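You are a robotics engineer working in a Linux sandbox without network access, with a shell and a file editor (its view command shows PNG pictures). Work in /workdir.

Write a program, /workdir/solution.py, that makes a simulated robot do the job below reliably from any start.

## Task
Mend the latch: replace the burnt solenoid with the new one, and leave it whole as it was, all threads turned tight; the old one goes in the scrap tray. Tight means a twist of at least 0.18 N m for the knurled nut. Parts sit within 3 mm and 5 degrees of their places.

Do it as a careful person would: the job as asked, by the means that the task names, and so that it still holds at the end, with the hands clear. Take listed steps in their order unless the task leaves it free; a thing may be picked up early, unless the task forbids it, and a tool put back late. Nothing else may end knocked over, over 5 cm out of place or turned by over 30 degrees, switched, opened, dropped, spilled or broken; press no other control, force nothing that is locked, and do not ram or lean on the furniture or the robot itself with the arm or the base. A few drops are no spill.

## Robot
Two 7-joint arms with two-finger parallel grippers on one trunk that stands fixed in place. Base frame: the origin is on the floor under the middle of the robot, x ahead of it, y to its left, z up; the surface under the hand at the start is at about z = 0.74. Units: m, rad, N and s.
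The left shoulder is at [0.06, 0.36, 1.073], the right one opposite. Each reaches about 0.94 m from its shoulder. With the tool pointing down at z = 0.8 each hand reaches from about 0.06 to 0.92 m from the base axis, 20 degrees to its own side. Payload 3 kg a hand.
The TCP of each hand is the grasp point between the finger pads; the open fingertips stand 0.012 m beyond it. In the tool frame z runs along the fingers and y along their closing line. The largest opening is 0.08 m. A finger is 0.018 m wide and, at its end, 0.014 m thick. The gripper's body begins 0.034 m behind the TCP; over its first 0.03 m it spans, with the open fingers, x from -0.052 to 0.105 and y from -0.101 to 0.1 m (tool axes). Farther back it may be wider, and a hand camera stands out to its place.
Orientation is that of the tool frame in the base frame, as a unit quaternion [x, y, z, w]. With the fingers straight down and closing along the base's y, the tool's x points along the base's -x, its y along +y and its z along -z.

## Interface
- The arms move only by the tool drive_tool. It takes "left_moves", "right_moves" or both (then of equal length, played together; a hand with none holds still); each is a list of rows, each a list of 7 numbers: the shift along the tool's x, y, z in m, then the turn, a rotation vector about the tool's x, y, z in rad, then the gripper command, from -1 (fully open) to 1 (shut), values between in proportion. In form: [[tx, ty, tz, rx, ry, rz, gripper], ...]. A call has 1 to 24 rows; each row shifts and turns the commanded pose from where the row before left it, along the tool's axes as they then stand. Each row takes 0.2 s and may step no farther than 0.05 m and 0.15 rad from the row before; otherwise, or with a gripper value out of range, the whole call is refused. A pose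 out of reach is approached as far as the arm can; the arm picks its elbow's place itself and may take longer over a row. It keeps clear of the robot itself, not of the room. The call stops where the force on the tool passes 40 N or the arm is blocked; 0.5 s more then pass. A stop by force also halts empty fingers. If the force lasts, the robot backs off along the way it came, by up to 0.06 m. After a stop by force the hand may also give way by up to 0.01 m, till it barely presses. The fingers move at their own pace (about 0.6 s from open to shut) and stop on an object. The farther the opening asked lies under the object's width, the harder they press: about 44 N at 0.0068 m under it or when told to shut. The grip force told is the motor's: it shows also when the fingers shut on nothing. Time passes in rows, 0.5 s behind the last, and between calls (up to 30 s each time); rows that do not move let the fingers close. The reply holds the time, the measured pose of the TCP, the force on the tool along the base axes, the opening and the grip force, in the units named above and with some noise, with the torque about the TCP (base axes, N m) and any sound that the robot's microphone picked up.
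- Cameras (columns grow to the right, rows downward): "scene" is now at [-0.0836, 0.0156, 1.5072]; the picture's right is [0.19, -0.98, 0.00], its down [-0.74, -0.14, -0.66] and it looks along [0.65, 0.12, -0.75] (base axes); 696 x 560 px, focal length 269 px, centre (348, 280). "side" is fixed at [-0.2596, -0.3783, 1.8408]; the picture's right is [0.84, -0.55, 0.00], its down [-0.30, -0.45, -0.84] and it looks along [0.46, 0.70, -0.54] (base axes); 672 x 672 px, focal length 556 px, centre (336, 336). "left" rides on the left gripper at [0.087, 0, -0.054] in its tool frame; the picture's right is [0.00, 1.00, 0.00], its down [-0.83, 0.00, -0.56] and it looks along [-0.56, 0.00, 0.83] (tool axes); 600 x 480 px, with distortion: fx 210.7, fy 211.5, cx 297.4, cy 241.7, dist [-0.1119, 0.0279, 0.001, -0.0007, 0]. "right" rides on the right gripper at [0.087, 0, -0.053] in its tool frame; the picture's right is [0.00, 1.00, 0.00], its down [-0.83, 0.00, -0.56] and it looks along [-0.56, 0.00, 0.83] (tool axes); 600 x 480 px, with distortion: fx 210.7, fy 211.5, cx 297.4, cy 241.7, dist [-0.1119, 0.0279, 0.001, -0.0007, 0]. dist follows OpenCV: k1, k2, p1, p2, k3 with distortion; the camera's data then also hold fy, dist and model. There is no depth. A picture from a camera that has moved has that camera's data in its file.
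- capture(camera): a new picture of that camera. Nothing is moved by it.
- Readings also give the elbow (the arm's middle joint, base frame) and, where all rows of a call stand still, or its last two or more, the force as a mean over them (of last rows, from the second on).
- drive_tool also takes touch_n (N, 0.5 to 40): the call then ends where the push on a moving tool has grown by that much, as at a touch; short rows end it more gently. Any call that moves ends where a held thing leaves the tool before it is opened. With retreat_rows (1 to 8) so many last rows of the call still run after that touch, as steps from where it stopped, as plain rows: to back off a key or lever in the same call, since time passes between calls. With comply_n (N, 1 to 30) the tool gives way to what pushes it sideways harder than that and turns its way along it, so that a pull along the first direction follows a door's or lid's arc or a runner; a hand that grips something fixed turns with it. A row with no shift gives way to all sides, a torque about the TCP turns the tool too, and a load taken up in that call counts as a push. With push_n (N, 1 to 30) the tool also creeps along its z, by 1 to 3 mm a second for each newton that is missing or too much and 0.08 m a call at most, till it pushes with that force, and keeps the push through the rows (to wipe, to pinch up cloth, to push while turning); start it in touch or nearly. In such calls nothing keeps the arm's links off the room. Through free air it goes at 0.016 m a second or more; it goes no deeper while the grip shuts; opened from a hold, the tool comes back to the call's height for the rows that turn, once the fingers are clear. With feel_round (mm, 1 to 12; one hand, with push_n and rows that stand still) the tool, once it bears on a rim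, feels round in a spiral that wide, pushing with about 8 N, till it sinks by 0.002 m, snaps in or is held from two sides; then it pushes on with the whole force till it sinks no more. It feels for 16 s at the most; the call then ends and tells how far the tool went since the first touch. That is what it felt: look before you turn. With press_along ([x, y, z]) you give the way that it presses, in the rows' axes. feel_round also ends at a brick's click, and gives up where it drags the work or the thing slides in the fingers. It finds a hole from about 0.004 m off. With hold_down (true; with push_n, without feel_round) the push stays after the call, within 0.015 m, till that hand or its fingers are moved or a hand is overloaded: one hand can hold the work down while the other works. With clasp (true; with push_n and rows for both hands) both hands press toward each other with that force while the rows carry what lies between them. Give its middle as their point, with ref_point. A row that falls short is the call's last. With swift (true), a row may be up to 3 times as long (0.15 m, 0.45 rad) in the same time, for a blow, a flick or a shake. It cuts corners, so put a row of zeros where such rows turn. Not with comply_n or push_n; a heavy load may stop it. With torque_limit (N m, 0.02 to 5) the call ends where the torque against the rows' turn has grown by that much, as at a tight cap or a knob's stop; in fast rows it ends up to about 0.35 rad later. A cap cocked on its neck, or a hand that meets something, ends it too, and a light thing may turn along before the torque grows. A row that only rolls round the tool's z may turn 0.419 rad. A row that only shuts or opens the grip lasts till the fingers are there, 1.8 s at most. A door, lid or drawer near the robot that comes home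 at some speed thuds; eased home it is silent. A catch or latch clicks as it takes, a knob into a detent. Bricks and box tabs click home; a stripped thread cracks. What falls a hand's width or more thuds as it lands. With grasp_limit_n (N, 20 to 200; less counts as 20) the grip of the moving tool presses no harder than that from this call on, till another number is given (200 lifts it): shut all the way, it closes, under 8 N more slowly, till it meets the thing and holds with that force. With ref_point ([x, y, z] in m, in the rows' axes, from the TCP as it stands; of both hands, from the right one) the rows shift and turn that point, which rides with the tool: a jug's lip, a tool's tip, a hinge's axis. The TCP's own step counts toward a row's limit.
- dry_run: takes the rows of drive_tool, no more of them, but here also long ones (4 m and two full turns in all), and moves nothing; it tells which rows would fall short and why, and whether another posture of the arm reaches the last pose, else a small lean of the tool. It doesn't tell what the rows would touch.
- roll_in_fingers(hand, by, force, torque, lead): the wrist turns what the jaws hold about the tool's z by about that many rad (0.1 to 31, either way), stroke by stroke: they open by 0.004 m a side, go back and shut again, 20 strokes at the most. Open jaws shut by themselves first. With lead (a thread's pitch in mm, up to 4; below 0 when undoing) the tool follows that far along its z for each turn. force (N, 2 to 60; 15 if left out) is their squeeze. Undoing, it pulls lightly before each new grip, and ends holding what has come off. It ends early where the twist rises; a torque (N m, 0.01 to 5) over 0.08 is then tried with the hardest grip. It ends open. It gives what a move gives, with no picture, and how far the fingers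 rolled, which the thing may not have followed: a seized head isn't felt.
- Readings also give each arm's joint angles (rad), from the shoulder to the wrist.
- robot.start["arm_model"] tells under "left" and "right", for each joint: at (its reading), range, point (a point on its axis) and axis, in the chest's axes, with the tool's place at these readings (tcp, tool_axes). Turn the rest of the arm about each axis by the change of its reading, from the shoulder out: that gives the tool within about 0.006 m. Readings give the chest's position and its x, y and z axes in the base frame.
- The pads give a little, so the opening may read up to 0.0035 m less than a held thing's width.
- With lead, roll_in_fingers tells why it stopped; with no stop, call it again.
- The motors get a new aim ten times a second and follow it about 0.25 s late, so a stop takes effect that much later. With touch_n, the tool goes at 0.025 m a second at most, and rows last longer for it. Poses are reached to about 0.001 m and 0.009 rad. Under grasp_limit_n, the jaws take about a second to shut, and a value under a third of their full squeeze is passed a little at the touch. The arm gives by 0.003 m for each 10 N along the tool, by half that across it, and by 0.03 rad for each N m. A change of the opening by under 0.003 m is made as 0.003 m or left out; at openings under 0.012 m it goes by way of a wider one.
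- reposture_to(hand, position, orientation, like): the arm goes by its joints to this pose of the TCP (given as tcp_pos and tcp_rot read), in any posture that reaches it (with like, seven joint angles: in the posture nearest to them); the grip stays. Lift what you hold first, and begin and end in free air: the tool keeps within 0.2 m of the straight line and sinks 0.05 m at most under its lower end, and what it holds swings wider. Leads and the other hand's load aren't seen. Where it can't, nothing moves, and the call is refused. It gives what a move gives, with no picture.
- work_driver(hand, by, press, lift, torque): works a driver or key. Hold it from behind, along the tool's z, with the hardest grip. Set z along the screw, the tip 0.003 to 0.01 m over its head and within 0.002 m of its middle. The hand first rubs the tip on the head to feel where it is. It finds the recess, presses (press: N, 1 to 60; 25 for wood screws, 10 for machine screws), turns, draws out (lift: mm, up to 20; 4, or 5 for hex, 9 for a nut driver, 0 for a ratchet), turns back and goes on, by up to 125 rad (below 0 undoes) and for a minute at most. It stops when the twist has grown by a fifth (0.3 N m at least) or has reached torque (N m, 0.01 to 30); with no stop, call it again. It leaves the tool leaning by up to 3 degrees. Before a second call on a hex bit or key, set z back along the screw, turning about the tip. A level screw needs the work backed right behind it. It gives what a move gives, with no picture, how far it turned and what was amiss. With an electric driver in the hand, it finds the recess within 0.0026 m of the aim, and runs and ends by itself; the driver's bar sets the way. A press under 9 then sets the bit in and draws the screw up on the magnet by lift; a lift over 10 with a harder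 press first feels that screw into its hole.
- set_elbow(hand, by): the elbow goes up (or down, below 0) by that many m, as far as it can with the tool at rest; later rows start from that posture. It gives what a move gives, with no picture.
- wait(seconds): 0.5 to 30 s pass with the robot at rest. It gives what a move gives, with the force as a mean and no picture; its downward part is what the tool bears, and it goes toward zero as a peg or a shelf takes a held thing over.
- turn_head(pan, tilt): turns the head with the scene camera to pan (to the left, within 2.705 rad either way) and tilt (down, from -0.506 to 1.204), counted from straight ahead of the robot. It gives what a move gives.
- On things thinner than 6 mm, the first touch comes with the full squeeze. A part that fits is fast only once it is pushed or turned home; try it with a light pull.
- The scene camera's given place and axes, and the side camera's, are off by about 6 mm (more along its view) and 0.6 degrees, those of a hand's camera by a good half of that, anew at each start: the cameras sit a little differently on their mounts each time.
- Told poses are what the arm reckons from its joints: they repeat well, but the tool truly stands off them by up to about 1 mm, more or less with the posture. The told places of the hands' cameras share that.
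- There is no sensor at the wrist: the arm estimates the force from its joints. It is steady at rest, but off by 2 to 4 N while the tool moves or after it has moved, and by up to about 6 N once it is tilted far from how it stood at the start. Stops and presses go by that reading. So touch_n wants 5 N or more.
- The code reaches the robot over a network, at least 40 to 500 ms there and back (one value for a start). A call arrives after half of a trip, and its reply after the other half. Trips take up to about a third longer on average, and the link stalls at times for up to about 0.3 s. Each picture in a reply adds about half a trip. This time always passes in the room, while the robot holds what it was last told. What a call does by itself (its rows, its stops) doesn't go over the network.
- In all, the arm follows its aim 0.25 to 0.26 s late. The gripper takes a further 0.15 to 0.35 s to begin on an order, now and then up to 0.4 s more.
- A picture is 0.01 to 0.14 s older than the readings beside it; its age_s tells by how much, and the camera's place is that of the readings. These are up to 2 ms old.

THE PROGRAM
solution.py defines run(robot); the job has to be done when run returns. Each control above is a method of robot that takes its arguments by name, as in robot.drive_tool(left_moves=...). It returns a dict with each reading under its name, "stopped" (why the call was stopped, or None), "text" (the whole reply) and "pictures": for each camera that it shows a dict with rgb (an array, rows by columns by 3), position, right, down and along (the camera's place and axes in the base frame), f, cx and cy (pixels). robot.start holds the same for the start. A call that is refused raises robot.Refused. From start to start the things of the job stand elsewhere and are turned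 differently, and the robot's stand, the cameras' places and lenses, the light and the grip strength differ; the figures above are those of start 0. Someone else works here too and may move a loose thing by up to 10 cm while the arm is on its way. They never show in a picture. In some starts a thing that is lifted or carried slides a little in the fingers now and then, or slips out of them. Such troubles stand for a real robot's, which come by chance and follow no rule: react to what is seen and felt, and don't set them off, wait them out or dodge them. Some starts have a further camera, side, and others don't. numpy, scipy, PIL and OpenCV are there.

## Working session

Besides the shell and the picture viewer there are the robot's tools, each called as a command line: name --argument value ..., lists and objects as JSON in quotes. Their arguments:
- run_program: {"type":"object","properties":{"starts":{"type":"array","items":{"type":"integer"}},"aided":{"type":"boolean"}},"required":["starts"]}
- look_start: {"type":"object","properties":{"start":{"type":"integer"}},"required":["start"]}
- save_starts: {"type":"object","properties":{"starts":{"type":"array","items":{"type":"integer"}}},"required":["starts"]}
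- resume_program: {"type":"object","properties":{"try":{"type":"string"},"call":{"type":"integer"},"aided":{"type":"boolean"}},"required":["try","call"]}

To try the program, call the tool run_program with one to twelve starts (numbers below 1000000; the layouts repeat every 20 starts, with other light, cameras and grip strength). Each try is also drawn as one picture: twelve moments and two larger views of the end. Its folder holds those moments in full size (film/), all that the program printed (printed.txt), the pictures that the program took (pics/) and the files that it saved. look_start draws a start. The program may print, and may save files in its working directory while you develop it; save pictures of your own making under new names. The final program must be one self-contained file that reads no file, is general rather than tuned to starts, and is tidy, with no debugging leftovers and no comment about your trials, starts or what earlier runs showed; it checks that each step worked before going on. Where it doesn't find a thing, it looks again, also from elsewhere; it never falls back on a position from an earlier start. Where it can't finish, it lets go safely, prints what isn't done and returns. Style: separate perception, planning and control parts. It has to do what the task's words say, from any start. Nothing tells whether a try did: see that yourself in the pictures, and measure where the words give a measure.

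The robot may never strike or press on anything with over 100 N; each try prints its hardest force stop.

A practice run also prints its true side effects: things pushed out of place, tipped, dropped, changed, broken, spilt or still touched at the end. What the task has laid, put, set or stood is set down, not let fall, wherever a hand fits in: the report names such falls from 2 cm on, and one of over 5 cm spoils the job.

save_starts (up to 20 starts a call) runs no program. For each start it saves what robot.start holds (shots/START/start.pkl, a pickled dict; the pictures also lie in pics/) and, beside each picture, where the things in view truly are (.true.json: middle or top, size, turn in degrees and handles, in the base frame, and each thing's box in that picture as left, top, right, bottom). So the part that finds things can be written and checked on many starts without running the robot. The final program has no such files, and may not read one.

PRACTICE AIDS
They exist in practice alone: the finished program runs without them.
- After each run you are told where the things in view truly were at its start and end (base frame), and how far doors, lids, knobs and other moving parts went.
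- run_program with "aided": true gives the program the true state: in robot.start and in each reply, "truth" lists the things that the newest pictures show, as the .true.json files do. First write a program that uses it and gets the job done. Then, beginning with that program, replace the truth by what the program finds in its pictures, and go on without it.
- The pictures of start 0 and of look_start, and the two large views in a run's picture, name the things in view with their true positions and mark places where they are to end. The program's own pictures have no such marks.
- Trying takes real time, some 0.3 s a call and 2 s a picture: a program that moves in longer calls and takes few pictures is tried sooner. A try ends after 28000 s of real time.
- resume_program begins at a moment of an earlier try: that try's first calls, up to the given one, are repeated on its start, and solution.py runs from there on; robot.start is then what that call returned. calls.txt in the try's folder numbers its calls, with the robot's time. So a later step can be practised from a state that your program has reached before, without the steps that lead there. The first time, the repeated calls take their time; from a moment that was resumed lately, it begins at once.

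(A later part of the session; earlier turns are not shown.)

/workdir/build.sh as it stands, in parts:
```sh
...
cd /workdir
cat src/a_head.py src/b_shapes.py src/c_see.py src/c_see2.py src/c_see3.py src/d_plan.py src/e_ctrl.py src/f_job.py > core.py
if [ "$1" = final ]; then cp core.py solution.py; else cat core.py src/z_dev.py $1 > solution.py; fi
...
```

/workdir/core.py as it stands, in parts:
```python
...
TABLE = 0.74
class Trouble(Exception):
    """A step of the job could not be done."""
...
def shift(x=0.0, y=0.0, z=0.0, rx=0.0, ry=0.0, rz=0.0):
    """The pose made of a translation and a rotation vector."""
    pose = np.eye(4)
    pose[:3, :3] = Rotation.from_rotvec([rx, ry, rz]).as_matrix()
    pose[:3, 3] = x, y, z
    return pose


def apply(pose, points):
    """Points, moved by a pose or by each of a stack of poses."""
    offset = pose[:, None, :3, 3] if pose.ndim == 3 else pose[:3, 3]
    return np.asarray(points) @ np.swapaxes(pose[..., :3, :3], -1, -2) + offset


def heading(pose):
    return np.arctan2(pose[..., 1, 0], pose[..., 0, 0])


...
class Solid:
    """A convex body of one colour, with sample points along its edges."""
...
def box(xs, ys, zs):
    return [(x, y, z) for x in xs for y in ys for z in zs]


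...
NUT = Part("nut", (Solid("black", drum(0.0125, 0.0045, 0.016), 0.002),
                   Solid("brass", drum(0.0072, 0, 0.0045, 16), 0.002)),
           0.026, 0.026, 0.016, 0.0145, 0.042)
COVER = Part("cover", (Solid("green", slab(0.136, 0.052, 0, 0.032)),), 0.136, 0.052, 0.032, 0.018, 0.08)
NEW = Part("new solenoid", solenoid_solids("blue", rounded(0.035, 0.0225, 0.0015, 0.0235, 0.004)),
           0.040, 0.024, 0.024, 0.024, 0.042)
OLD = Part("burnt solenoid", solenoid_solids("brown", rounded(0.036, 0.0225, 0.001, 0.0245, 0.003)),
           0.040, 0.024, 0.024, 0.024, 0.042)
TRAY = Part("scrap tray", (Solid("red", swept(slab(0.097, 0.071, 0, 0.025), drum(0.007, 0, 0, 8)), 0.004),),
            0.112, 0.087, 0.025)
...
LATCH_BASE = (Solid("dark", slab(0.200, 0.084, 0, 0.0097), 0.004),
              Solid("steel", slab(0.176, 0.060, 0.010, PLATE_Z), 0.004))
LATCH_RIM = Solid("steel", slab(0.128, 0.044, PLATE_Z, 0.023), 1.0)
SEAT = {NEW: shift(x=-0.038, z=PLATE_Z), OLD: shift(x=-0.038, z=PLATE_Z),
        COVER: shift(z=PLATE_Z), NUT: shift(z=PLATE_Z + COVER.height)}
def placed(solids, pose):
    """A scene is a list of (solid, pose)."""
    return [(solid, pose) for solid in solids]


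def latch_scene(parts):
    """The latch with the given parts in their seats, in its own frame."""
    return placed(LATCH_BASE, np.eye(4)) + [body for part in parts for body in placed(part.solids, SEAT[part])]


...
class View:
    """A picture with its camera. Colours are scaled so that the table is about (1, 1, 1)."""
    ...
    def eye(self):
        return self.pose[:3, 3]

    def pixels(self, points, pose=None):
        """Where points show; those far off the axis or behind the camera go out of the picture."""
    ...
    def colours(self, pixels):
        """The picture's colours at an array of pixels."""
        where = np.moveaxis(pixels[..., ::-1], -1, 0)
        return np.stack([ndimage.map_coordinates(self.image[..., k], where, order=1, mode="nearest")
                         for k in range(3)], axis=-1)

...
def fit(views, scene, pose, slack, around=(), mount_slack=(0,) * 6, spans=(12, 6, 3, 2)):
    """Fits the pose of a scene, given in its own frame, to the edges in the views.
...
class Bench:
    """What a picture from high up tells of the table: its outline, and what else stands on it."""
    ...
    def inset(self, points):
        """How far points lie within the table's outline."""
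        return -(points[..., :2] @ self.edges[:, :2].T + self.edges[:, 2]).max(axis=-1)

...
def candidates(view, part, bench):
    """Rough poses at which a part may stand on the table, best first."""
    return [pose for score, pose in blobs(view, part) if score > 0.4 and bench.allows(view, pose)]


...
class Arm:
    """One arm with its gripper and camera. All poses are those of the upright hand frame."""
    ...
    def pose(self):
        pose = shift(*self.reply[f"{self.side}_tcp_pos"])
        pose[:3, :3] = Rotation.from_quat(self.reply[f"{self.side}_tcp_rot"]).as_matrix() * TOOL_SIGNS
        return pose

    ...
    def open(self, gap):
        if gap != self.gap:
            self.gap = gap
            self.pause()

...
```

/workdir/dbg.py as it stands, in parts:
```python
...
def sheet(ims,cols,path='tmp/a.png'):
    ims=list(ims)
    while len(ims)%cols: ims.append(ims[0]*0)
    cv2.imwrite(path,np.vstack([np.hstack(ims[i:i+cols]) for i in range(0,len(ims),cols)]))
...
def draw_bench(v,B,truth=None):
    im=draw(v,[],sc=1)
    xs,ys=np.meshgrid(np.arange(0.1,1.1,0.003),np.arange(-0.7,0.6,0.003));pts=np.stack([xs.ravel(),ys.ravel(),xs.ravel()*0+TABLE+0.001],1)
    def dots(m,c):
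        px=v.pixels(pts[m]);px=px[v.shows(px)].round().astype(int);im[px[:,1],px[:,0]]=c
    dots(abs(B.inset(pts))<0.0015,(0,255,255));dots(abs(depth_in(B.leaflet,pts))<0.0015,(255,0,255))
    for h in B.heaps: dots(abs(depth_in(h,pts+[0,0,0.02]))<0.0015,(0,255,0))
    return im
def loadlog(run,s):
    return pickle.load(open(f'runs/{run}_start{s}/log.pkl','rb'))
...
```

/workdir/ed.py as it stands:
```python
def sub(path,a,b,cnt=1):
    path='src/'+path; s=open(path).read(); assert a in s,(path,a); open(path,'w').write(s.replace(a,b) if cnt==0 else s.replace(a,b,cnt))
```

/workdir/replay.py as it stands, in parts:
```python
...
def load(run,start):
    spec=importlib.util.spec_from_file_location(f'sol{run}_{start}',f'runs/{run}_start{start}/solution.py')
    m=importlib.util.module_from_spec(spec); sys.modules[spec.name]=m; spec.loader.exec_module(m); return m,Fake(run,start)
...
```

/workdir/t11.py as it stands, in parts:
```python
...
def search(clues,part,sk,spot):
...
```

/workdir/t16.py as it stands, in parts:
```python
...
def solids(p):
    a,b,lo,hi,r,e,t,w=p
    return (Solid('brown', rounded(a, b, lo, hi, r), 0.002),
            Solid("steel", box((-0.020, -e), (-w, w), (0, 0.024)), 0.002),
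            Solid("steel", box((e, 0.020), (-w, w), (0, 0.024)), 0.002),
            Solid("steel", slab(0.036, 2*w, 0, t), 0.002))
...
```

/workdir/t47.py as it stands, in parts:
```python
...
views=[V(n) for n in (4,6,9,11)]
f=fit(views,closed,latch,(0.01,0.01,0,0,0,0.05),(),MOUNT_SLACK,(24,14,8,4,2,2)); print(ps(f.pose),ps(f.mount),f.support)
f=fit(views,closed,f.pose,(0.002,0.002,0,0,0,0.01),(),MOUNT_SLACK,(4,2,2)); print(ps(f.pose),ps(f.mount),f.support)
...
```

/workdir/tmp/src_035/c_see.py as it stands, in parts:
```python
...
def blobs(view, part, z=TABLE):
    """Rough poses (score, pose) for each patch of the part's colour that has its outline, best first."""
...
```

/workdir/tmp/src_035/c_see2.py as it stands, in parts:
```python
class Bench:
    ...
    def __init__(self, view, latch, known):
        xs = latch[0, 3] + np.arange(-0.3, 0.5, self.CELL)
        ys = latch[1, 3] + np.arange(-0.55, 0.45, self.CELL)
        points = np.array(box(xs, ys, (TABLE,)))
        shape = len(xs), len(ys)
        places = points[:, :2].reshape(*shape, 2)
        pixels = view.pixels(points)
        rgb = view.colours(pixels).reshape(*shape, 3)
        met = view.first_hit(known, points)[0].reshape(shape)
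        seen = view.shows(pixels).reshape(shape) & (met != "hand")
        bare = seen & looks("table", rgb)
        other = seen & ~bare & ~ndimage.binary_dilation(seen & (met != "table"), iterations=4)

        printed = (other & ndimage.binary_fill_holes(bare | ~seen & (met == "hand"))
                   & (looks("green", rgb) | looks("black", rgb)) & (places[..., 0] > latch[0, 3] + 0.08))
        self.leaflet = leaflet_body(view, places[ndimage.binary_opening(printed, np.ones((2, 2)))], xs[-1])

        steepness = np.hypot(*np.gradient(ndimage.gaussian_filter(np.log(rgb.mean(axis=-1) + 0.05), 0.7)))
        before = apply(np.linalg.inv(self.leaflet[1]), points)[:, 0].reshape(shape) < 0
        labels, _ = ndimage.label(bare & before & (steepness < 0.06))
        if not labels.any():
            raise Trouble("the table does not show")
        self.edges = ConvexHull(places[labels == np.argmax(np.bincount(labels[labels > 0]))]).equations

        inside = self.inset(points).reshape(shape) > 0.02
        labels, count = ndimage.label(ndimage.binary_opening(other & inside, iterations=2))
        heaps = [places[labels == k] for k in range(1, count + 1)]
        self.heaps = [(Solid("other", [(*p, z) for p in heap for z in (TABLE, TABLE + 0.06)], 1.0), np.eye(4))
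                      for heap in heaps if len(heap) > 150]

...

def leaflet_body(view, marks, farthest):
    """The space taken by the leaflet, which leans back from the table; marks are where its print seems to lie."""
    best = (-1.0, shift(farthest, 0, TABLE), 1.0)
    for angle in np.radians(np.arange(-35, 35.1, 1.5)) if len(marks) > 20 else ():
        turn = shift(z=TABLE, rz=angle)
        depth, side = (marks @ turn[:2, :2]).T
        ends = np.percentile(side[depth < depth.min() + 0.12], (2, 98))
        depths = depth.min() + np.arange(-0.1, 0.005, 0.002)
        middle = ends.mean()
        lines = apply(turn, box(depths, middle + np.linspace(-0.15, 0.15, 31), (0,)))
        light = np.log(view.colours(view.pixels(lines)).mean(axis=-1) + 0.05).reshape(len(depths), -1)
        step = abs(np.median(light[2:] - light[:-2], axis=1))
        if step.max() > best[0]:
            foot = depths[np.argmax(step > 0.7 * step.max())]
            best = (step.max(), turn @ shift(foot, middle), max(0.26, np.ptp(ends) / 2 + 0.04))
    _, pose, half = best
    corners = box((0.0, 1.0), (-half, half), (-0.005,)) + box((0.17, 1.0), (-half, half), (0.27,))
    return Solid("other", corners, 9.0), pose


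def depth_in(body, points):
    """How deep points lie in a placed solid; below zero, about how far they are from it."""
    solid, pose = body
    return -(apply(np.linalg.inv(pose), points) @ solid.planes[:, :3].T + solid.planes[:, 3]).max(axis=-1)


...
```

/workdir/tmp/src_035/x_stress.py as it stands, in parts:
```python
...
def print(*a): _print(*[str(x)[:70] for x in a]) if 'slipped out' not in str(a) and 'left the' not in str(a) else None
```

View /workdir/tmp/a.png

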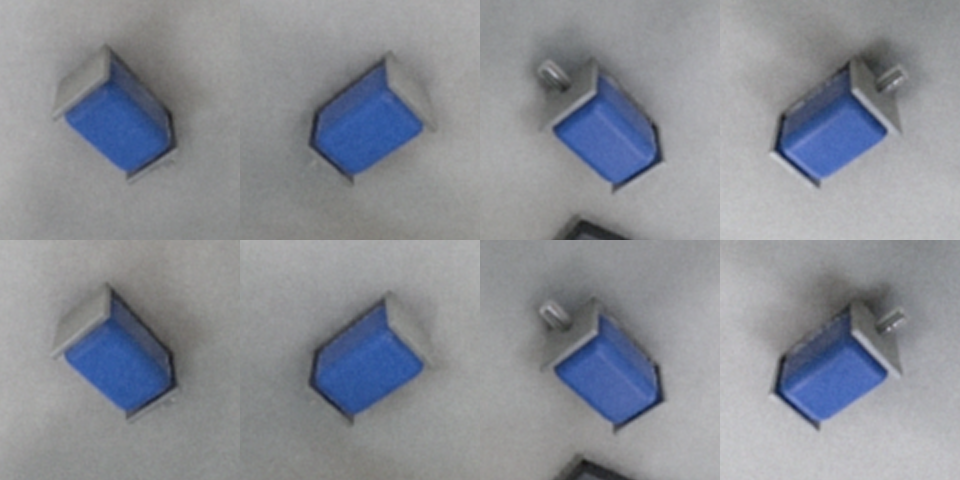

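```bash
cd /workdir && sed -n 110,225p src/c_see.py | grep -n "view.pose\|def " ; cat > t48.py <<'E'
exec(open('t47.py').read().split("S,st0")[0])
high=views[0]; print(ps(np.linalg.inv(high.told)@high.pose))
ims=[]
rng=np.random.default_rng(0)
for k in range(12):
    latch=f.pose@shift(*rng.normal(0,0.0002,3)*(k>0),rz=rng.normal(0,0.002)*(k>0))
    trays=[(TRAY.solids[0],pose) for s,pose in blobs(high,TRAY)[:1] if s>0.6]
    known=placed((*LATCH_BASE,LATCH_RIM),latch)+[b for part in (NUT,COVER,OLD) for b in placed(part.solids,latch@SEAT[part])]
    B=Bench(high,latch,known+trays); print(ps(B.leaflet[1]),len(B.heaps),[ps(c) for c in candidates(high,NEW,B)],B.inset(np.array([0.463,-0.103,0.752])))
    if k<2: ims.append(draw_bench(high,B))
sheet(ims,2)
E
python3 t48.py
```

```text
21:def polygon_measures(polygon):
27:def expected_edges(view, scene, around):
55:def match_edges(view, scene, around, span):
81:def fit(views, scene, pose, slack, around=(), mount_slack=(0,) * 6, spans=(12, 6, 3, 2)):
89:    cameras = [view.pose for view in views]
92:    def misses(state, matches):
112:            view.pose = camera @ shift(*state[6:])
[399.05  50.84 740.  ] [ 0.    0.   89.39] [1.33 0.63 3.42] [-0.1 -0.2 -0. ] 0.9002541296060991
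[399.05  50.84 740.  ] [ 0.    0.   89.36] [1.39 0.67 3.42] [-0.09 -0.22  0.02] 0.9002541296060991
[1.39 0.67 3.42] [-0.09 -0.22  0.02]
[397.16 495.73 740.  ] [ 0.  0. -5.] 0 ['[ 464.22 -105.04  740.  ] [  0.   0. 165.]'] -0.11778606636321604
[397.09 495.62 740.  ] [ 0.  0. -5.] 0 ['[ 464.22 -105.04  740.  ] [  0.   0. 165.]'] -0.11785000854843047
[397.41 495.58 740.  ] [ 0.  0. -5.] 0 ['[ 464.22 -105.04  740.  ] [  0.   0. 165.]'] -0.11752298978251607
[397.2  495.26 740.  ] [ 0.  0. -5.] 0 ['[ 464.22 -105.04  740.  ] [  0.   0. 165.]'] -0.11770698965353055
[397.22 495.62 740.  ] [ 0.  0. -5.] 0 ['[ 464.22 -105.04  740.  ] [  0.   0. 165.]'] -0.11771469301655374
[ 591.8  -110.35  740.  ] [ 0.   0.  17.5] 1 ['[ 464.22 -105.04  740.  ] [  0.   0. 165.]'] 0.1205323727186618
[397.14 495.91 740.  ] [ 0.  0. -5.] 0 ['[ 464.22 -105.04  740.  ] [  0.   0. 165.]'] -0.11781858775223297
[397.11 495.63 740.  ] [ 0.  0. -5.] 0 ['[ 464.22 -105.04  740.  ] [  0.   0. 165.]'] -0.11782299911085214
[391.25 498.59 740.  ] [ 0.   0.  -6.5] 0 [] -0.139417684543498
[397.18 495.59 740.  ] [ 0.  0. -5.] 0 ['[ 464.22 -105.04  740.  ] [  0.   0. 165.]'] -0.11775025127283789
[ 591.22 -108.85  740.  ] [ 0.   0.  17.5] 1 ['[ 464.22 -105.04  740.  ] [  0.   0. 165.]'] 0.12043396067090018
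[397.22 495.78 740.  ] [ 0.  0. -5.] 0 ['[ 464.22 -105.04  740.  ] [  0.   0. 165.]'] -0.11772749616303185
```

```bash
cd /workdir && cat > t49.py <<'E'
exec(open('t47.py').read().split("S,st0")[0])
import core
high=views[0]; latch=f.pose; M=[]
lb=core.leaflet_body
core.leaflet_body=lambda v,m,x:(M.append(m),lb(v,m,x))[1]
trays=[(TRAY.solids[0],pose) for s,pose in blobs(high,TRAY)[:1] if s>0.6]
known=placed((*LATCH_BASE,LATCH_RIM),latch)+[b for part in (NUT,COVER,OLD) for b in placed(part.solids,latch@SEAT[part])]
B=Bench(high,latch,known+trays); im=draw_bench(high,B)
px=high.pixels(np.c_[M[0],np.full(len(M[0]),TABLE)]).round().astype(int); im[px[:,1],px[:,0]]=(0,0,255)
cv2.imwrite('tmp/a.png',cv2.resize(im,None,fx=1.7,fy=1.7,interpolation=cv2.INTER_NEAREST)); print(len(M[0]))
E
python3 t49.py; ls runs | cut -c1-3 | uniq -c | tr '\n' ' '; ls shots | tr '\n' ' '; grep -l "Bench(" t*.py
```

```text
[399.05  50.84 740.  ] [ 0.    0.   89.39] [1.33 0.63 3.42] [-0.1 -0.2 -0. ] 0.9002541296060991
[399.05  50.84 740.  ] [ 0.    0.   89.36] [1.39 0.67 3.42] [-0.09 -0.22  0.02] 0.9002541296060991
547
      1 002       1 003       1 004       1 005       1 006       1 007       1 008       1 009       1 010       1 011       3 012      10 013       1 014       1 015       1 016       1 017       2 018       1 019       2 020       2 021       1 022       1 023       6 024      12 025       6 026       8 027       8 028      12 029       8 030       1 031       1 032       1 033       1 034      10 035       1 036       1 037      12 038       1 039 0 1 10 11 12 13 14 15 16 17 18 19 2 3 4 5 6 7 8 9 t46.py
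t48.py
t49.py
t7.py
```

View /workdir/tmp/a.png

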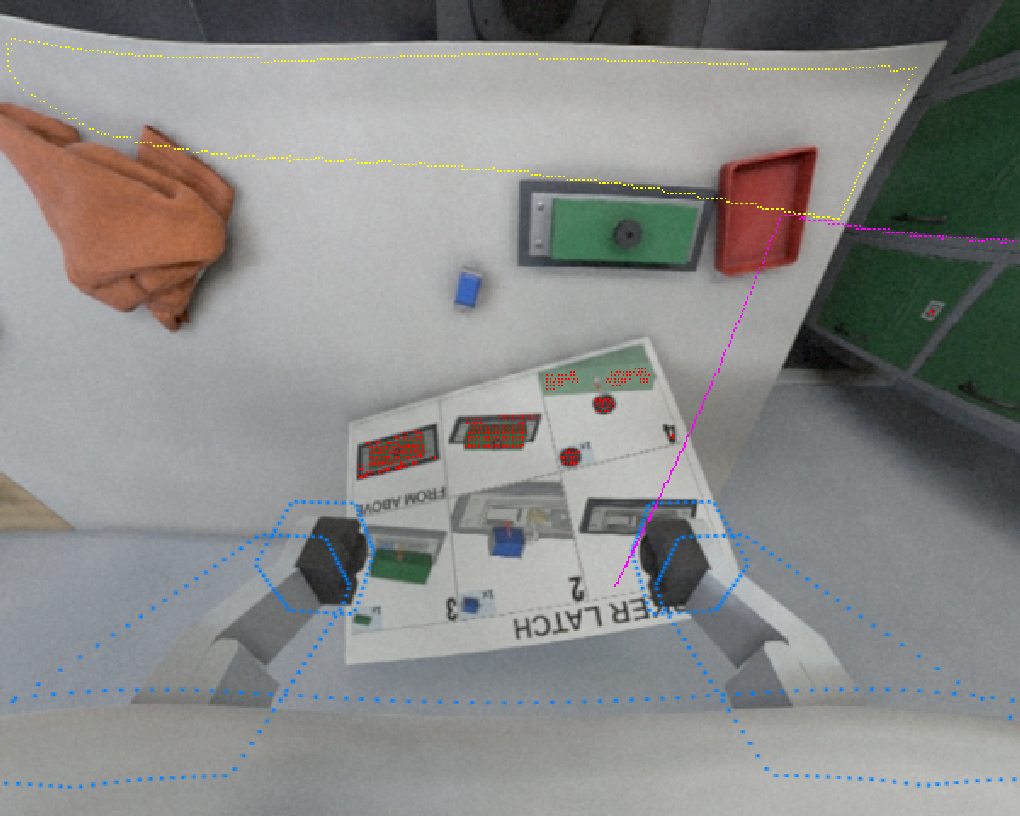

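```bash
cd /workdir && cat > t50.py <<'E'
# Bench robustness over all logged high views
from rs import *
import json,glob,os,core,re
L=loadlog('039','1002')
class R: pass
R.start=L[0]; c2h=Arm(R,'right').camera_to_hand
def truth(s):
    T={}
    for f in glob.glob(f'shots/{s%20}/pics/*.true.json'):
        d=json.load(open(f)); d=d if isinstance(d,list) else d.get('things',d)
        for x in d:
            if 'centre' in x: T[x['name']]=x
    return T
def cases():
    seen=set()
    for d in sorted(glob.glob('runs/0[23]*_start*')):
        s=int(d.split('start')[1]); r=int(d[5:8])
        if r<24 or r in (31,32,33,34,36,37): continue
        fs=[f for f in sorted(glob.glob(d+'/pics/*_right.json')) if '/000_' not in f]
        if not fs: continue
        p=json.load(open(fs[0]))
        if abs(p['position'][2]-1.154)>0.005: continue
        p['rgb']=cv2.imread(fs[0][:-4]+'png')[:,:,::-1]
        yield d[5:],s,p
def build(p,s,rng,T):
    c=T['latch cover']['centre']; latch=shift(c[0],c[1],TABLE,rz=np.pi/2)
    v=View(p,np.eye(4),c2h,0.08)
    f=fit([v],latch_scene({COVER,NUT}),latch,(0.01,0.01,0,0,0,0.1),spans=(8,4,2)); latch=f.pose
    out=[]
    for k in range(N):
        v.pose=v.told@shift(*rng.normal(0,0.001,3),*rng.normal(0,0.002,3))
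        trays=[(TRAY.solids[0],pose) for sc,pose in blobs(v,TRAY)[:1] if sc>0.6]
        known=placed((*LATCH_BASE,LATCH_RIM),latch)+[b for part in (NUT,COVER,OLD) for b in placed(part.solids,latch@SEAT[part])]
        out.append(Bench(v,latch,known+trays))
    return v,latch,out
N=int(sys.argv[1]) if len(sys.argv)>1 else 3
if __name__=='__main__':
    rng=np.random.default_rng(0); E=[]
    for name,s,p in cases():
        T=truth(s); v,latch,Bs=build(p,s,rng,T)
        lf=T.get('leaflet')
        for B in Bs:
            P=B.leaflet[1]; loc=apply(np.linalg.inv(P),lf['centre']); da=np.degrees(heading(P))-(lf['yaw']+90)
            ins=min(B.inset(np.array(T[n]['centre'])) for n in ('solenoid','scrap tray','latch cover'))
            E.append((loc[0],loc[1],da,ins,len(B.heaps)))
            if abs(loc[0]-0.1)>0.025 or abs(loc[1])>0.12 or abs(da)>6 or ins<0.03: print(name,np.round(E[-1],3))
    E=np.array(E); print(len(E),np.round(np.percentile(E,(0,5,50,95,100),axis=0),3))
E
time python3 t50.py 4
```

```text
Traceback (most recent call last):
  File "/workdir/t50.py", line 43, in <module>
    P=B.leaflet[1]; loc=apply(np.linalg.inv(P),lf['centre']); da=np.degrees(heading(P))-(lf['yaw']+90)
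                                               ~~^^^^^^^^^^
TypeError: 'NoneType' object is not subscriptable

real	0m2.170s
user	0m3.518s
sys	0m0.191s
```

```bash
cd /workdir && python3 - <<'E'
import re,glob,json
out={}
for d in sorted(glob.glob('runs/0[23]*_start*/log.txt')):
    s=int(d.split('start')[1].split('/')[0])%20
    m=re.search(r"'leaflet': \((\[.*?\]), ([-\d.]+)",open(d).read())
    if m: out[s]=dict(centre=eval(m.group(1)),yaw=float(m.group(2)))
print(len(out),sorted(out)); json.dump(out,open('tmp/leaflets.json','w'))
E
sed -i "s/lf=T.get('leaflet')/lf=json.load(open('tmp\/leaflets.json'))[str(s%20)]/" t50.py; time python3 t50.py 4
```

```text
20 [0, 1, 2, 3, 4, 5, 6, 7, 8, 9, 10, 11, 12, 13, 14, 15, 16, 17, 18, 19]
025_start16 [ 0.036  0.009 -5.5    0.09   3.   ]
026_start100 [0.043 0.082 0.5   0.067 1.   ]
028_start118 [ 0.307 -0.451 10.5   -0.124  0.   ]
332 [[ 0.036 -0.451 -5.5   -0.124  0.   ]
 [ 0.091 -0.013 -1.     0.044  1.   ]
 [ 0.097  0.016  0.     0.078  1.   ]
 [ 0.104  0.04   0.5    0.122  2.   ]
 [ 0.307  0.094 10.5    0.135  3.   ]]
real	1m31.838s
user	2m51.078s
sys	0m5.902s
```

```bash
cd /workdir && cat > t51.py <<'E'
from t50 import *
import t50
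M=[]; lb=core.leaflet_body
core.leaflet_body=lambda v,m,x:(M.append(m),lb(v,m,x))[1]
t50.N=1; ims=[]; rng=np.random.default_rng(1)
for name,s,p in cases():
    if name not in sys.argv[2:]: continue
    T=truth(s); lf=json.load(open('tmp/leaflets.json'))[str(s%20)]
    for k in range(25):
        v,latch,(B,)=build(p,s,rng,T); loc=apply(np.linalg.inv(B.leaflet[1]),lf['centre'])
        if abs(loc[0]-0.1)>0.025: break
    im=draw_bench(v,B); px=v.pixels(np.c_[M[-1],np.full(len(M[-1]),TABLE)]).round().astype(int)
    for q in px: cv2.circle(im,tuple(q.tolist()),1,(0,0,255),-1)
    ims.append(im); print(name,k,loc)
sheet(ims,2)
E
python3 t51.py 1 025_start16 026_start100 028_start118
```

```text
025_start16 3 [0.03616127 0.01135557 0.133     ]
026_start100 6 [0.03469126 0.08009009 0.133     ]
028_start118 3 [ 0.30950223 -0.45605645  0.133     ]
```

View /workdir/tmp/a.png

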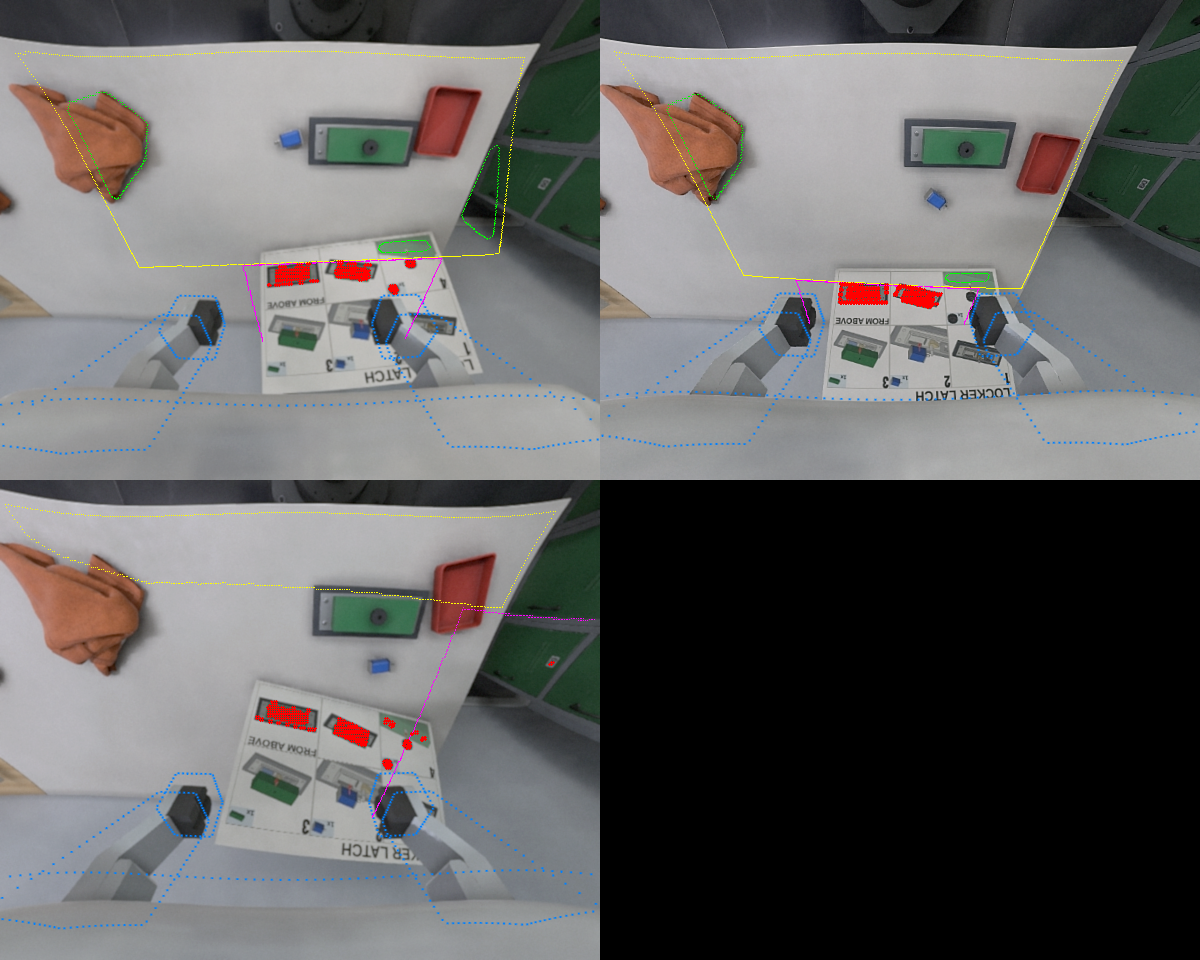

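```bash
cd /workdir && python3 - <<'E'
from ed import sub
sub('c_see2.py','''        self.leaflet = leaflet_body(view, places[ndimage.binary_opening(printed, np.ones((2, 2)))], xs[-1])
''','''        printed = ndimage.binary_opening(printed, np.ones((2, 2)))
        printed = largest_part(printed, ndimage.binary_dilation(printed, iterations=14))
        self.leaflet = leaflet_body(view, places[printed], xs[-1])
''')
sub('c_see2.py','''        labels, _ = ndimage.label(bare & before & (steepness < 0.06))
        if not labels.any():
            raise Trouble("the table does not show")
        self.edges = ConvexHull(places[labels == np.argmax(np.bincount(labels[labels > 0]))]).equations
''','''        even = bare & before & (steepness < 0.06)
        table = largest_part(even, even)
        if table.sum() < 1000:
            raise Trouble("the table does not show")
        self.edges = ConvexHull(places[table]).equations
''')
sub('c_see2.py','''def leaflet_body(view, marks, farthest):
''','''def largest_part(mask, patches):
    """As much of a mask as lies in one connected patch."""
    labels, _ = ndimage.label(patches)
    return mask & (labels == np.argmax(np.bincount(labels[mask], minlength=1)))


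def leaflet_body(view, marks, farthest):
''')
E
./build.sh; cat > t52.py <<'E'
from t50 import *
import t50,copy
M=[]; lb=core.leaflet_body
core.leaflet_body=lambda v,m,x:(M.append((v.pose.copy(),m,x)),lb(v,m,x))[1]
t50.N=6; rng=np.random.default_rng(1); out=[]; LF=json.load(open('tmp/leaflets.json'))
for name,s,p in cases():
    M.clear(); T=truth(s); v,latch,Bs=build(p,s,rng,T)
    out.append((name,p,list(M),LF[str(s%20)]))
pickle.dump(out,open('tmp/leafcases.pkl','wb'))
E
time python3 t52.py; cat > t53.py <<'E'
from dbg import *
import sys
C=pickle.load(open('tmp/leafcases.pkl','rb'))
def lb(view,marks,farthest,measure):
    best = (-1.0, shift(farthest, 0, TABLE), 1.0)
    for angle in np.radians(np.arange(-35, 35.1, 1.5)) if len(marks) > 20 else ():
        turn = shift(z=TABLE, rz=angle)
        depth, side = (marks @ turn[:2, :2]).T
        ends = np.percentile(side[depth < depth.min() + 0.12], (2, 98))
        depths = depth.min() + np.arange(-0.1, 0.005, 0.002)
        middle = ends.mean()
        lines = apply(turn, box(depths, middle + np.linspace(-0.15, 0.15, 31), (0,)))
        light = np.log(view.colours(view.pixels(lines)).mean(axis=-1) + 0.05).reshape(len(depths), -1)
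        step = measure(light[2:] - light[:-2])
        if step.max() > best[0]:
            foot = depths[np.argmax(step > 0.7 * step.max())]
            best = (step.max(), turn @ shift(foot, middle), max(0.26, np.ptp(ends) / 2 + 0.04))
    return best
def pct(q): 
    def f(d): lo,hi=np.percentile(d,(q,100-q),axis=1); return np.maximum(lo,-hi)
    return f
ms={'median':lambda d:abs(np.median(d,axis=1)),'p30':pct(30),'clip.05':lambda d:abs(d.clip(-.05,.05).mean(axis=1)),'clip.08':lambda d:abs(d.clip(-.08,.08).mean(axis=1))}
for k,m in ms.items():
    E=[]
    for name,p,Ms,lf in C:
        v=View(p)
        for pose,marks,far in Ms[:int(sys.argv[1])]:
            v.pose=pose; sc,P,half=lb(v,marks,far,m); loc=apply(np.linalg.inv(P),lf['centre']); E.append((loc[0],loc[1],np.degrees(heading(P))-lf['yaw']-90,sc))
            if abs(loc[0]-0.098)>0.02 or abs(E[-1][2])>4: print('  ',name,np.round(E[-1],3))
    print(k,np.round(np.percentile(E,(0,5,50,95,100),axis=0).T,3).tolist(),flush=True)
E
time python3 t53.py 6
```

```text
1890 core.pyTraceback (most recent call last):
  File "/workdir/t52.py", line 7, in <module>
    M.clear(); T=truth(s); v,latch,Bs=build(p,s,rng,T)
                                      ~~~~~^^^^^^^^^^^
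  File "/workdir/t50.py", line 34, in build
    out.append(Bench(v,latch,known+trays))
               ~~~~~^^^^^^^^^^^^^^^^^^^^^
  File "/workdir/core.py", line 487, in __init__
    raise Trouble("the table does not show")
core.Trouble: the table does not show

real	1m25.449s
user	2m38.466s
sys	0m5.766s
Traceback (most recent call last):
  File "/workdir/t53.py", line 3, in <module>
    C=pickle.load(open('tmp/leafcases.pkl','rb'))
                  ~~~~^^^^^^^^^^^^^^^^^^^^^^^^^^
FileNotFoundError: [Errno 2] No such file or directory: 'tmp/leafcases.pkl'

real	0m0.385s
user	0m0.529s
sys	0m0.052s
```

```bash
cd /workdir && cat > t54.py <<'E'
from t50 import *
import t50
t50.N=1; rng=np.random.default_rng(1); lp=core.largest_part; A=[]
core.largest_part=lambda m,p:(lambda r:(A.append((m,r)),r)[1])(lp(m,p))
rows=[]; ims=[]
for name,s,p in cases():
    A.clear()
    try: build(p,s,rng,truth(s))
    except Trouble: pass
    rows.append((int(A[1][1].sum()),int(A[1][0].sum()),name,A[1],p))
rows.sort(key=lambda r:r[0]/r[1]); print([r[:3] for r in rows[:10]],rows[len(rows)//2][:3])
for r in rows[:2]:
    m=(r[3][0]*100+r[3][1]*155).astype(np.uint8); ims+= [np.ascontiguousarray(r[4]['rgb'][:,:,::-1]),cv2.cvtColor(cv2.resize(m,(600,480),interpolation=cv2.INTER_NEAREST),cv2.COLOR_GRAY2BGR)]
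sheet(ims,2)
E
python3 t54.py
```

```text
[(698, 1041, '029_start211'), (9304, 10341, '038_start1001'), (6508, 7211, '025_start9'), (9512, 10493, '026_start101'), (9484, 10459, '027_start101'), (9579, 10535, '029_start201'), (10903, 11987, '038_start1006'), (9777, 10742, '024_start1'), (6462, 7091, '038_start1009'), (9588, 10520, '030_start121')] (9874, 9914, '035_start130')
```

View /workdir/tmp/a.png

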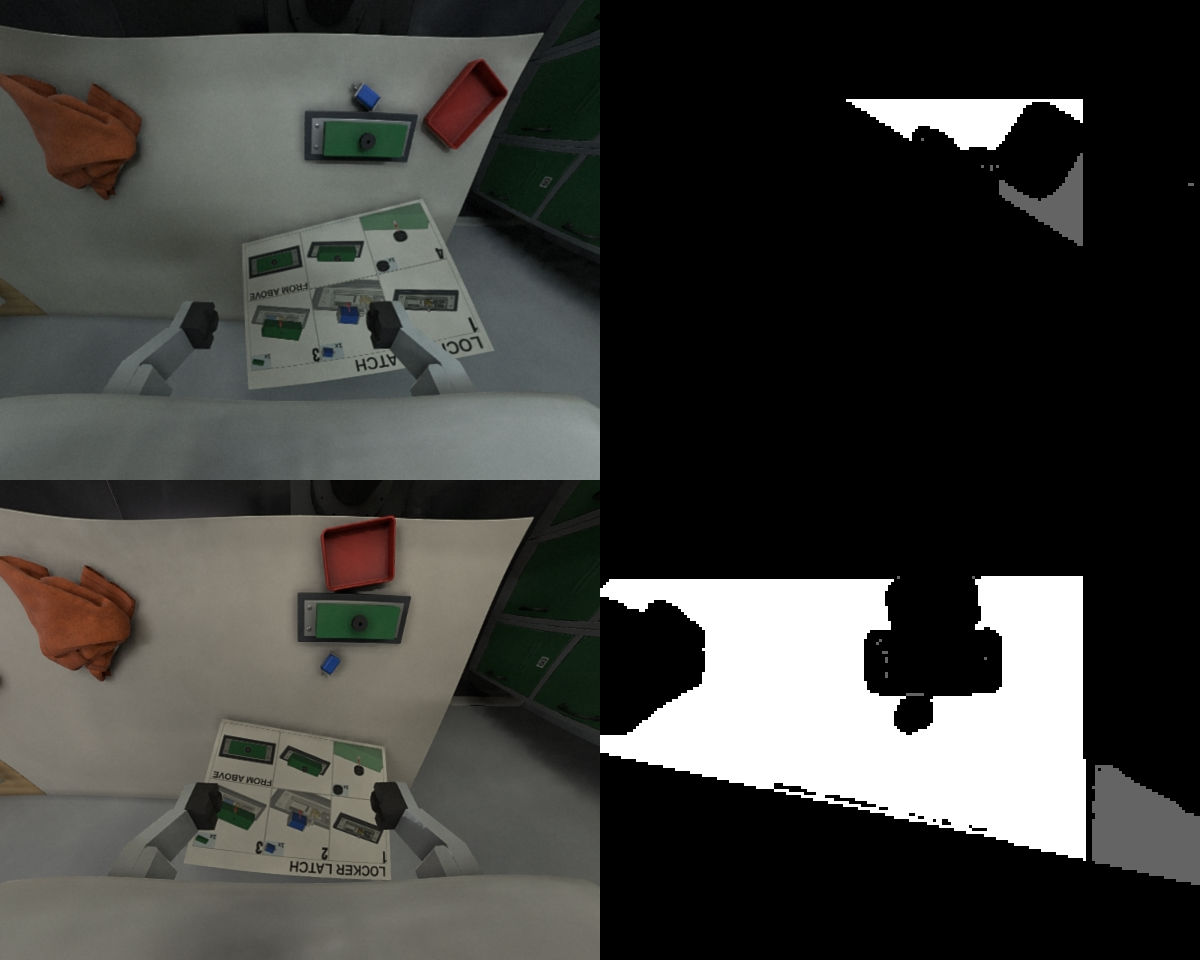

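```bash
cd /workdir && sed -i 's/if table.sum() < 1000:/if table.sum() < 100:/' src/c_see2.py && ./build.sh && python3 t51.py 1 029_start211
```

```text
1890 core.py
029_start211 7 [ 0.2738186  -0.20332571  0.133     ]
```

View /workdir/tmp/a.png

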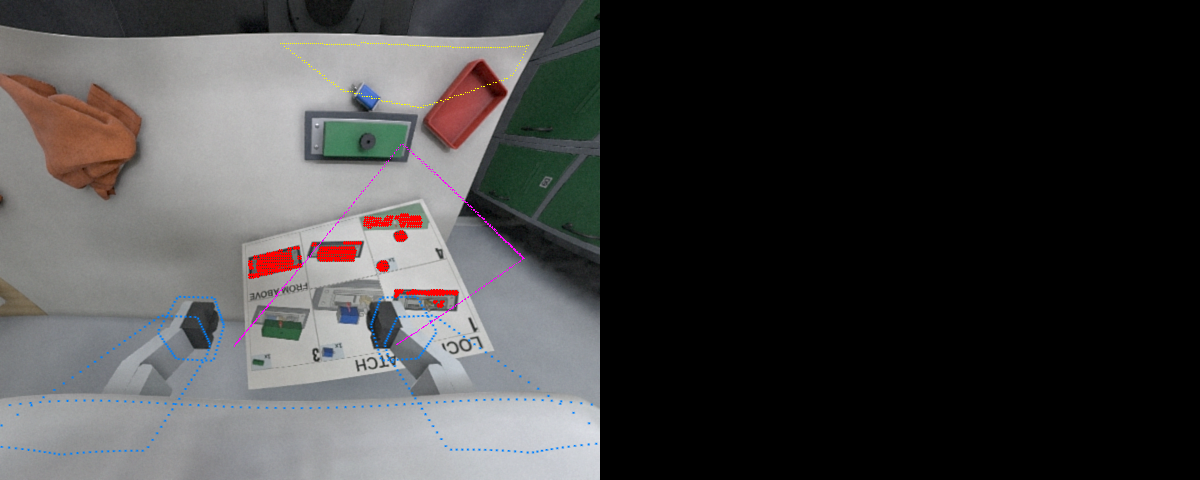

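```bash
cd /workdir && time python3 t52.py; python3 - <<'E'
s=open('/workdir/t53.py').read()
s=s.replace('''    for angle in np.radians(np.arange(-35, 35.1, 1.5)) if len(marks) > 20 else ():
''','''    angles=np.radians(np.arange(-35, 35.1, 1.5))
    fr=((marks.mean(axis=0)-marks)@[np.cos(angles),np.sin(angles)]).max(axis=0)
    for angle in angles[fr<fr.min()+0.03]:
''')
open('/workdir/t53.py','w').write(s)
E
time python3 t53.py 6
```

```text
   024_start7 [ 0.055  0.085 -1.     0.368]
   038_start1003 [0.04  0.066 0.    0.38 ]
   038_start1004 [ 0.037  0.008 -6.     0.204]
median [[0.037, 0.091, 0.098, 0.104, 0.11], [-0.062, -0.013, 0.015, 0.041, 0.102], [-6.0, -1.0, 0.0, 0.5, 1.5], [0.129, 0.163, 0.221, 0.32, 0.38]]
p30 [[0.086, 0.091, 0.097, 0.104, 0.11], [-0.062, -0.013, 0.015, 0.041, 0.102], [-1.5, -1.0, 0.0, 0.5, 1.5], [0.118, 0.144, 0.199, 0.286, 0.328]]
   024_start1 [ 0.119 -0.021 -0.5    0.05 ]
   024_start3 [0.119 0.002 0.    0.05 ]
   024_start3 [ 0.119  0.003 -1.5    0.05 ]
   024_start7 [0.124 0.082 0.5   0.046]
   024_start7 [ 0.121  0.03  -1.     0.05 ]
   024_start7 [ 0.121  0.035 -1.     0.05 ]
   024_start7 [ 0.124  0.034 -1.     0.05 ]
   024_start7 [ 0.122  0.038 -1.     0.05 ]
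   024_start7 [0.122 0.085 0.5   0.046]
   025_start12 [ 0.119  0.003 -1.     0.05 ]
   025_start12 [0.119 0.005 0.5   0.05 ]
   025_start12 [0.12  0.001 0.5   0.05 ]
   025_start12 [0.121 0.002 0.5   0.05 ]
   025_start12 [ 0.118 -0.002  0.5    0.05 ]
   025_start12 [0.118 0.003 0.5   0.05 ]
   025_start19 [ 0.118  0.021 -0.5    0.05 ]
   025_start4 [0.118 0.015 0.    0.05 ]
   026_start100 [0.12 0.06 0.5  0.05]
   026_start100 [0.123 0.077 0.5   0.047]
   026_start100 [0.125 0.07  0.5   0.049]
   026_start100 [0.123 0.07  2.    0.048]
   026_start100 [0.126 0.067 2.    0.05 ]
   026_start100 [0.123 0.082 0.5   0.047]
   026_start101 [ 0.118  0.012 -0.5    0.05 ]
   026_start103 [ 0.12   0.004 -1.5    0.05 ]
   027_start101 [ 0.118  0.008 -0.5    0.05 ]
   027_start101 [ 0.119  0.009 -0.5    0.05 ]
   027_start101 [ 0.119  0.005 -0.5    0.05 ]
   027_start106 [0.119 0.002 0.    0.05 ]
   028_start112 [0.12  0.094 2.    0.043]
   028_start112 [0.123 0.095 2.    0.043]
   028_start112 [0.121 0.022 0.5   0.05 ]
   028_start112 [0.121 0.014 0.5   0.05 ]
   028_start115 [ 0.119  0.102 -0.5    0.042]
   028_start119 [ 0.118  0.008 -0.5    0.05 ]
   028_start119 [ 0.12   0.016 -0.5    0.05 ]
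   029_start200 [0.126 0.083 0.5   0.047]
   029_start200 [0.124 0.014 0.5   0.05 ]
   029_start200 [0.119 0.005 0.5   0.05 ]
   029_start200 [0.119 0.013 0.5   0.05 ]
   029_start201 [ 0.118 -0.008 -0.5    0.05 ]
   029_start210 [ 0.12  0.02 -1.    0.05]
   035_start130 [ 0.12   0.026 -1.     0.05 ]
   035_start130 [0.12  0.026 0.5   0.05 ]
   035_start137 [0.119 0.042 0.    0.05 ]
   038_start1000 [ 0.118 -0.005 -1.     0.05 ]
   038_start1000 [0.123 0.07  0.5   0.048]
   038_start1001 [ 0.118 -0.001 -0.5    0.05 ]
   038_start1003 [0.118 0.01  0.    0.05 ]
   038_start1006 [0.12  0.001 0.    0.05 ]
   038_start1010 [ 0.12   0.019 -1.     0.05 ]
   038_start1010 [ 0.125  0.023 -1.     0.05 ]
   038_start1010 [ 0.119  0.017 -1.     0.05 ]
   038_start1010 [ 0.121  0.021 -1.     0.05 ]
clip.05 [[0.101, 0.106, 0.113, 0.12, 0.126], [-0.062, -0.014, 0.015, 0.041, 0.102], [-2.0, -1.5, 0.0, 0.5, 2.0], [0.042, 0.05, 0.05, 0.05, 0.05]]
   026_start100 [0.12  0.077 2.    0.075]
   028_start112 [0.119 0.014 0.5   0.08 ]
   038_start1010 [ 0.118  0.019 -1.     0.08 ]
   038_start1010 [ 0.121  0.023 -1.     0.08 ]
clip.08 [[0.087, 0.094, 0.106, 0.112, 0.121], [-0.062, -0.014, 0.015, 0.041, 0.102], [-2.0, -1.5, 0.0, 0.5, 2.0], [0.068, 0.08, 0.08, 0.08, 0.08]]
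real	2m6.122s
user	3m56.927s
sys	0m7.867s

real	0m40.480s
user	0m40.480s
sys	0m0.184s
```

```bash
cd /workdir && python3 - <<'E'
from ed import sub
s=open('src/c_see2.py').read()
a=s.index('def leaflet_body'); b=s.index('def depth_in')
new='''def leaflet_foot(view, marks):
    """The middle of the leaflet's lower edge, and half its width; marks are where its print seems to lie."""
    angles = np.radians(np.arange(-35, 35.1, 1.5))
    fronts = ((marks.mean(axis=0) - marks) @ [np.cos(angles), np.sin(angles)]).max(axis=0)
    best, found = -np.inf, None
    for angle in angles[fronts < fronts.min() + 0.03]:      # about along the lowest row of pictures
        turn = shift(z=TABLE, rz=angle)
        depth, side = (marks @ turn[:2, :2]).T
        ends = np.percentile(side[depth < depth.min() + 0.12], (2, 98))
        depths = depth.min() + np.arange(-0.1, 0.005, 0.002)
        lines = apply(turn, box(depths, ends.mean() + np.linspace(-0.15, 0.15, 31), (0,)))
        light = np.log(view.colours(view.pixels(lines)).mean(axis=-1) + 0.05).reshape(len(depths), -1)
        low, high = np.percentile(light[2:] - light[:-2], (30, 70), axis=1)
        step = np.maximum(low, -high)      # that most of a line shares
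        if step.max() > best:
            foot = turn @ shift(depths[np.argmax(step > 0.7 * step.max())], ends.mean())
            best, found = step.max(), (foot, max(0.26, np.ptp(ends) / 2 + 0.04))
    return found


def leaflet_body(foot, half):
    """The space taken by the leaflet, which leans back from the table, and all behind it."""
    corners = box((0.0, 1.0), (-half, half), (-0.005,)) + box((0.17, 1.0), (-half, half), (0.27,))
    return Solid("other", corners, 9.0), foot


'''
open('src/c_see2.py','w').write(s[:a]+new+s[b:])
sub('c_see2.py','''        printed = largest_part(printed, ndimage.binary_dilation(printed, iterations=14))
        self.leaflet = leaflet_body(view, places[printed], xs[-1])
''','''        marks = places[largest_part(printed, ndimage.binary_dilation(printed, iterations=14))]
        foot, half = leaflet_foot(view, marks) if len(marks) > 20 else (shift(xs[-1], 0, TABLE), 1.0)
        self.leaflet = leaflet_body(foot, half)
''')
sub('c_see2.py','''apply(np.linalg.inv(self.leaflet[1]), points)[:, 0].reshape(shape) < 0''','''apply(np.linalg.inv(foot), points)[:, 0].reshape(shape) < 0''')
sub('c_see2.py','''        if table.sum() < 100:
            raise Trouble("the table does not show")
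        self.edges = ConvexHull(places[table]).equations
''','''        if table.sum() < 1000:
            raise Trouble("the table does not show")
        self.edges = ConvexHull(places[table]).equations
        if self.inset(latch[:3, 3]) < 0.03:
            raise Trouble("the table does not show round the latch")
''')
E
./build.sh; cat >> t50.py <<'E'
E
sed -i 's/        T=truth(s); v,latch,Bs=build(p,s,rng,T)/        T=truth(s)\n        try: v,latch,Bs=build(p,s,rng,T)\n        except Trouble as e: print(name,e); continue/; s/E.append((loc\[0\],loc\[1\],da,ins,len(B.heaps)))/E.append((loc[0],loc[1],da,ins,len(B.heaps),-B.inset(np.array([[x,y,0] for x in (0.3,0.4,0.5,0.6) for y in (0.4,)])).max(),-B.inset(np.array([0.2,0,0]))))/; s/or ins<0.03:/or ins<0.03 or len(B.heaps)!=1:/' t50.py; time python3 t50.py 8 | awk '{k=$1; c[k]++; if(c[k]<3) print}' | tail -70
```

```text
1899 core.py
024_start3 [ 0.098  0.033  0.     0.132  2.    -0.06   0.055]
024_start3 [ 0.096  0.017  0.     0.132  2.    -0.06   0.055]
026_start103 [ 9.70e-02 -1.00e-03  0.00e+00  1.35e-01  2.00e+00 -5.00e-02  5.40e-02]
026_start103 [ 0.098  0.008 -1.5    0.135  2.    -0.049  0.054]
029_start203 [ 0.092 -0.003  0.     0.122  2.    -0.053  0.065]
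029_start203 [ 9.60e-02 -1.00e-03  0.00e+00  1.22e-01  2.00e+00 -5.30e-02  6.50e-02]
030_start123 [ 0.091 -0.014  0.     0.128  2.    -0.052  0.058]
030_start123 [ 0.093 -0.014  0.     0.13   2.    -0.053  0.057]
038_start1003 [ 0.098  0.008  0.     0.122  2.    -0.051  0.065]
038_start1003 [ 0.099  0.006  0.     0.124  2.    -0.054  0.061]
664 [[ 0.087 -0.028 -1.5    0.038  1.    -0.064  0.045]
 [ 0.091 -0.013 -1.     0.044  1.    -0.05   0.053]
 [ 0.097  0.016  0.     0.079  1.     0.145  0.067]
real	2m29.539s
user	4m41.431s
sys	0m12.174s
```

```bash
cd /workdir && cat > t55.py <<'E'
from t50 import *
import t50
t50.N=3; rng=np.random.default_rng(2); rows={}; ims=[]
for name,s,p in cases():
    v,latch,Bs=build(p,s,rng,truth(s))
    for B in Bs:
        ys=np.arange(0,0.6,0.005); 
        e=max(ys[B.inset(np.array([[x,y+latch[1,3],0] for y in ys]))>0].max(initial=0) for x in latch[0,3]+np.arange(-0.1,0.4,0.02))
        rows.setdefault(s%20,[]).append(round(e,3))
        if e>0.3 and len(ims)<3 and s%20 not in [i[0] for i in ims]: ims.append((s%20,draw_bench(v,B)))
    if name=='038_start1003': ims.append((-1,draw_bench(v,B)))
for k in sorted(rows): print(k,min(rows[k]),max(rows[k]),np.median(rows[k]))
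sheet([i[1] for i in ims],2)
E
python3 t55.py
```

```text
0 0.25 0.26 0.255
1 0.25 0.265 0.255
2 0.245 0.26 0.255
3 0.445 0.445 0.445
4 0.245 0.26 0.25
5 0.25 0.26 0.255
6 0.25 0.26 0.255
7 0.25 0.255 0.255
8 0.245 0.26 0.255
9 0.245 0.26 0.255
10 0.25 0.3 0.255
11 0.245 0.255 0.255
12 0.25 0.26 0.255
13 0.255 0.26 0.255
14 0.25 0.26 0.255
15 0.25 0.26 0.255
16 0.24 0.255 0.25
17 0.25 0.255 0.255
18 0.25 0.26 0.2575
19 0.25 0.265 0.26
```

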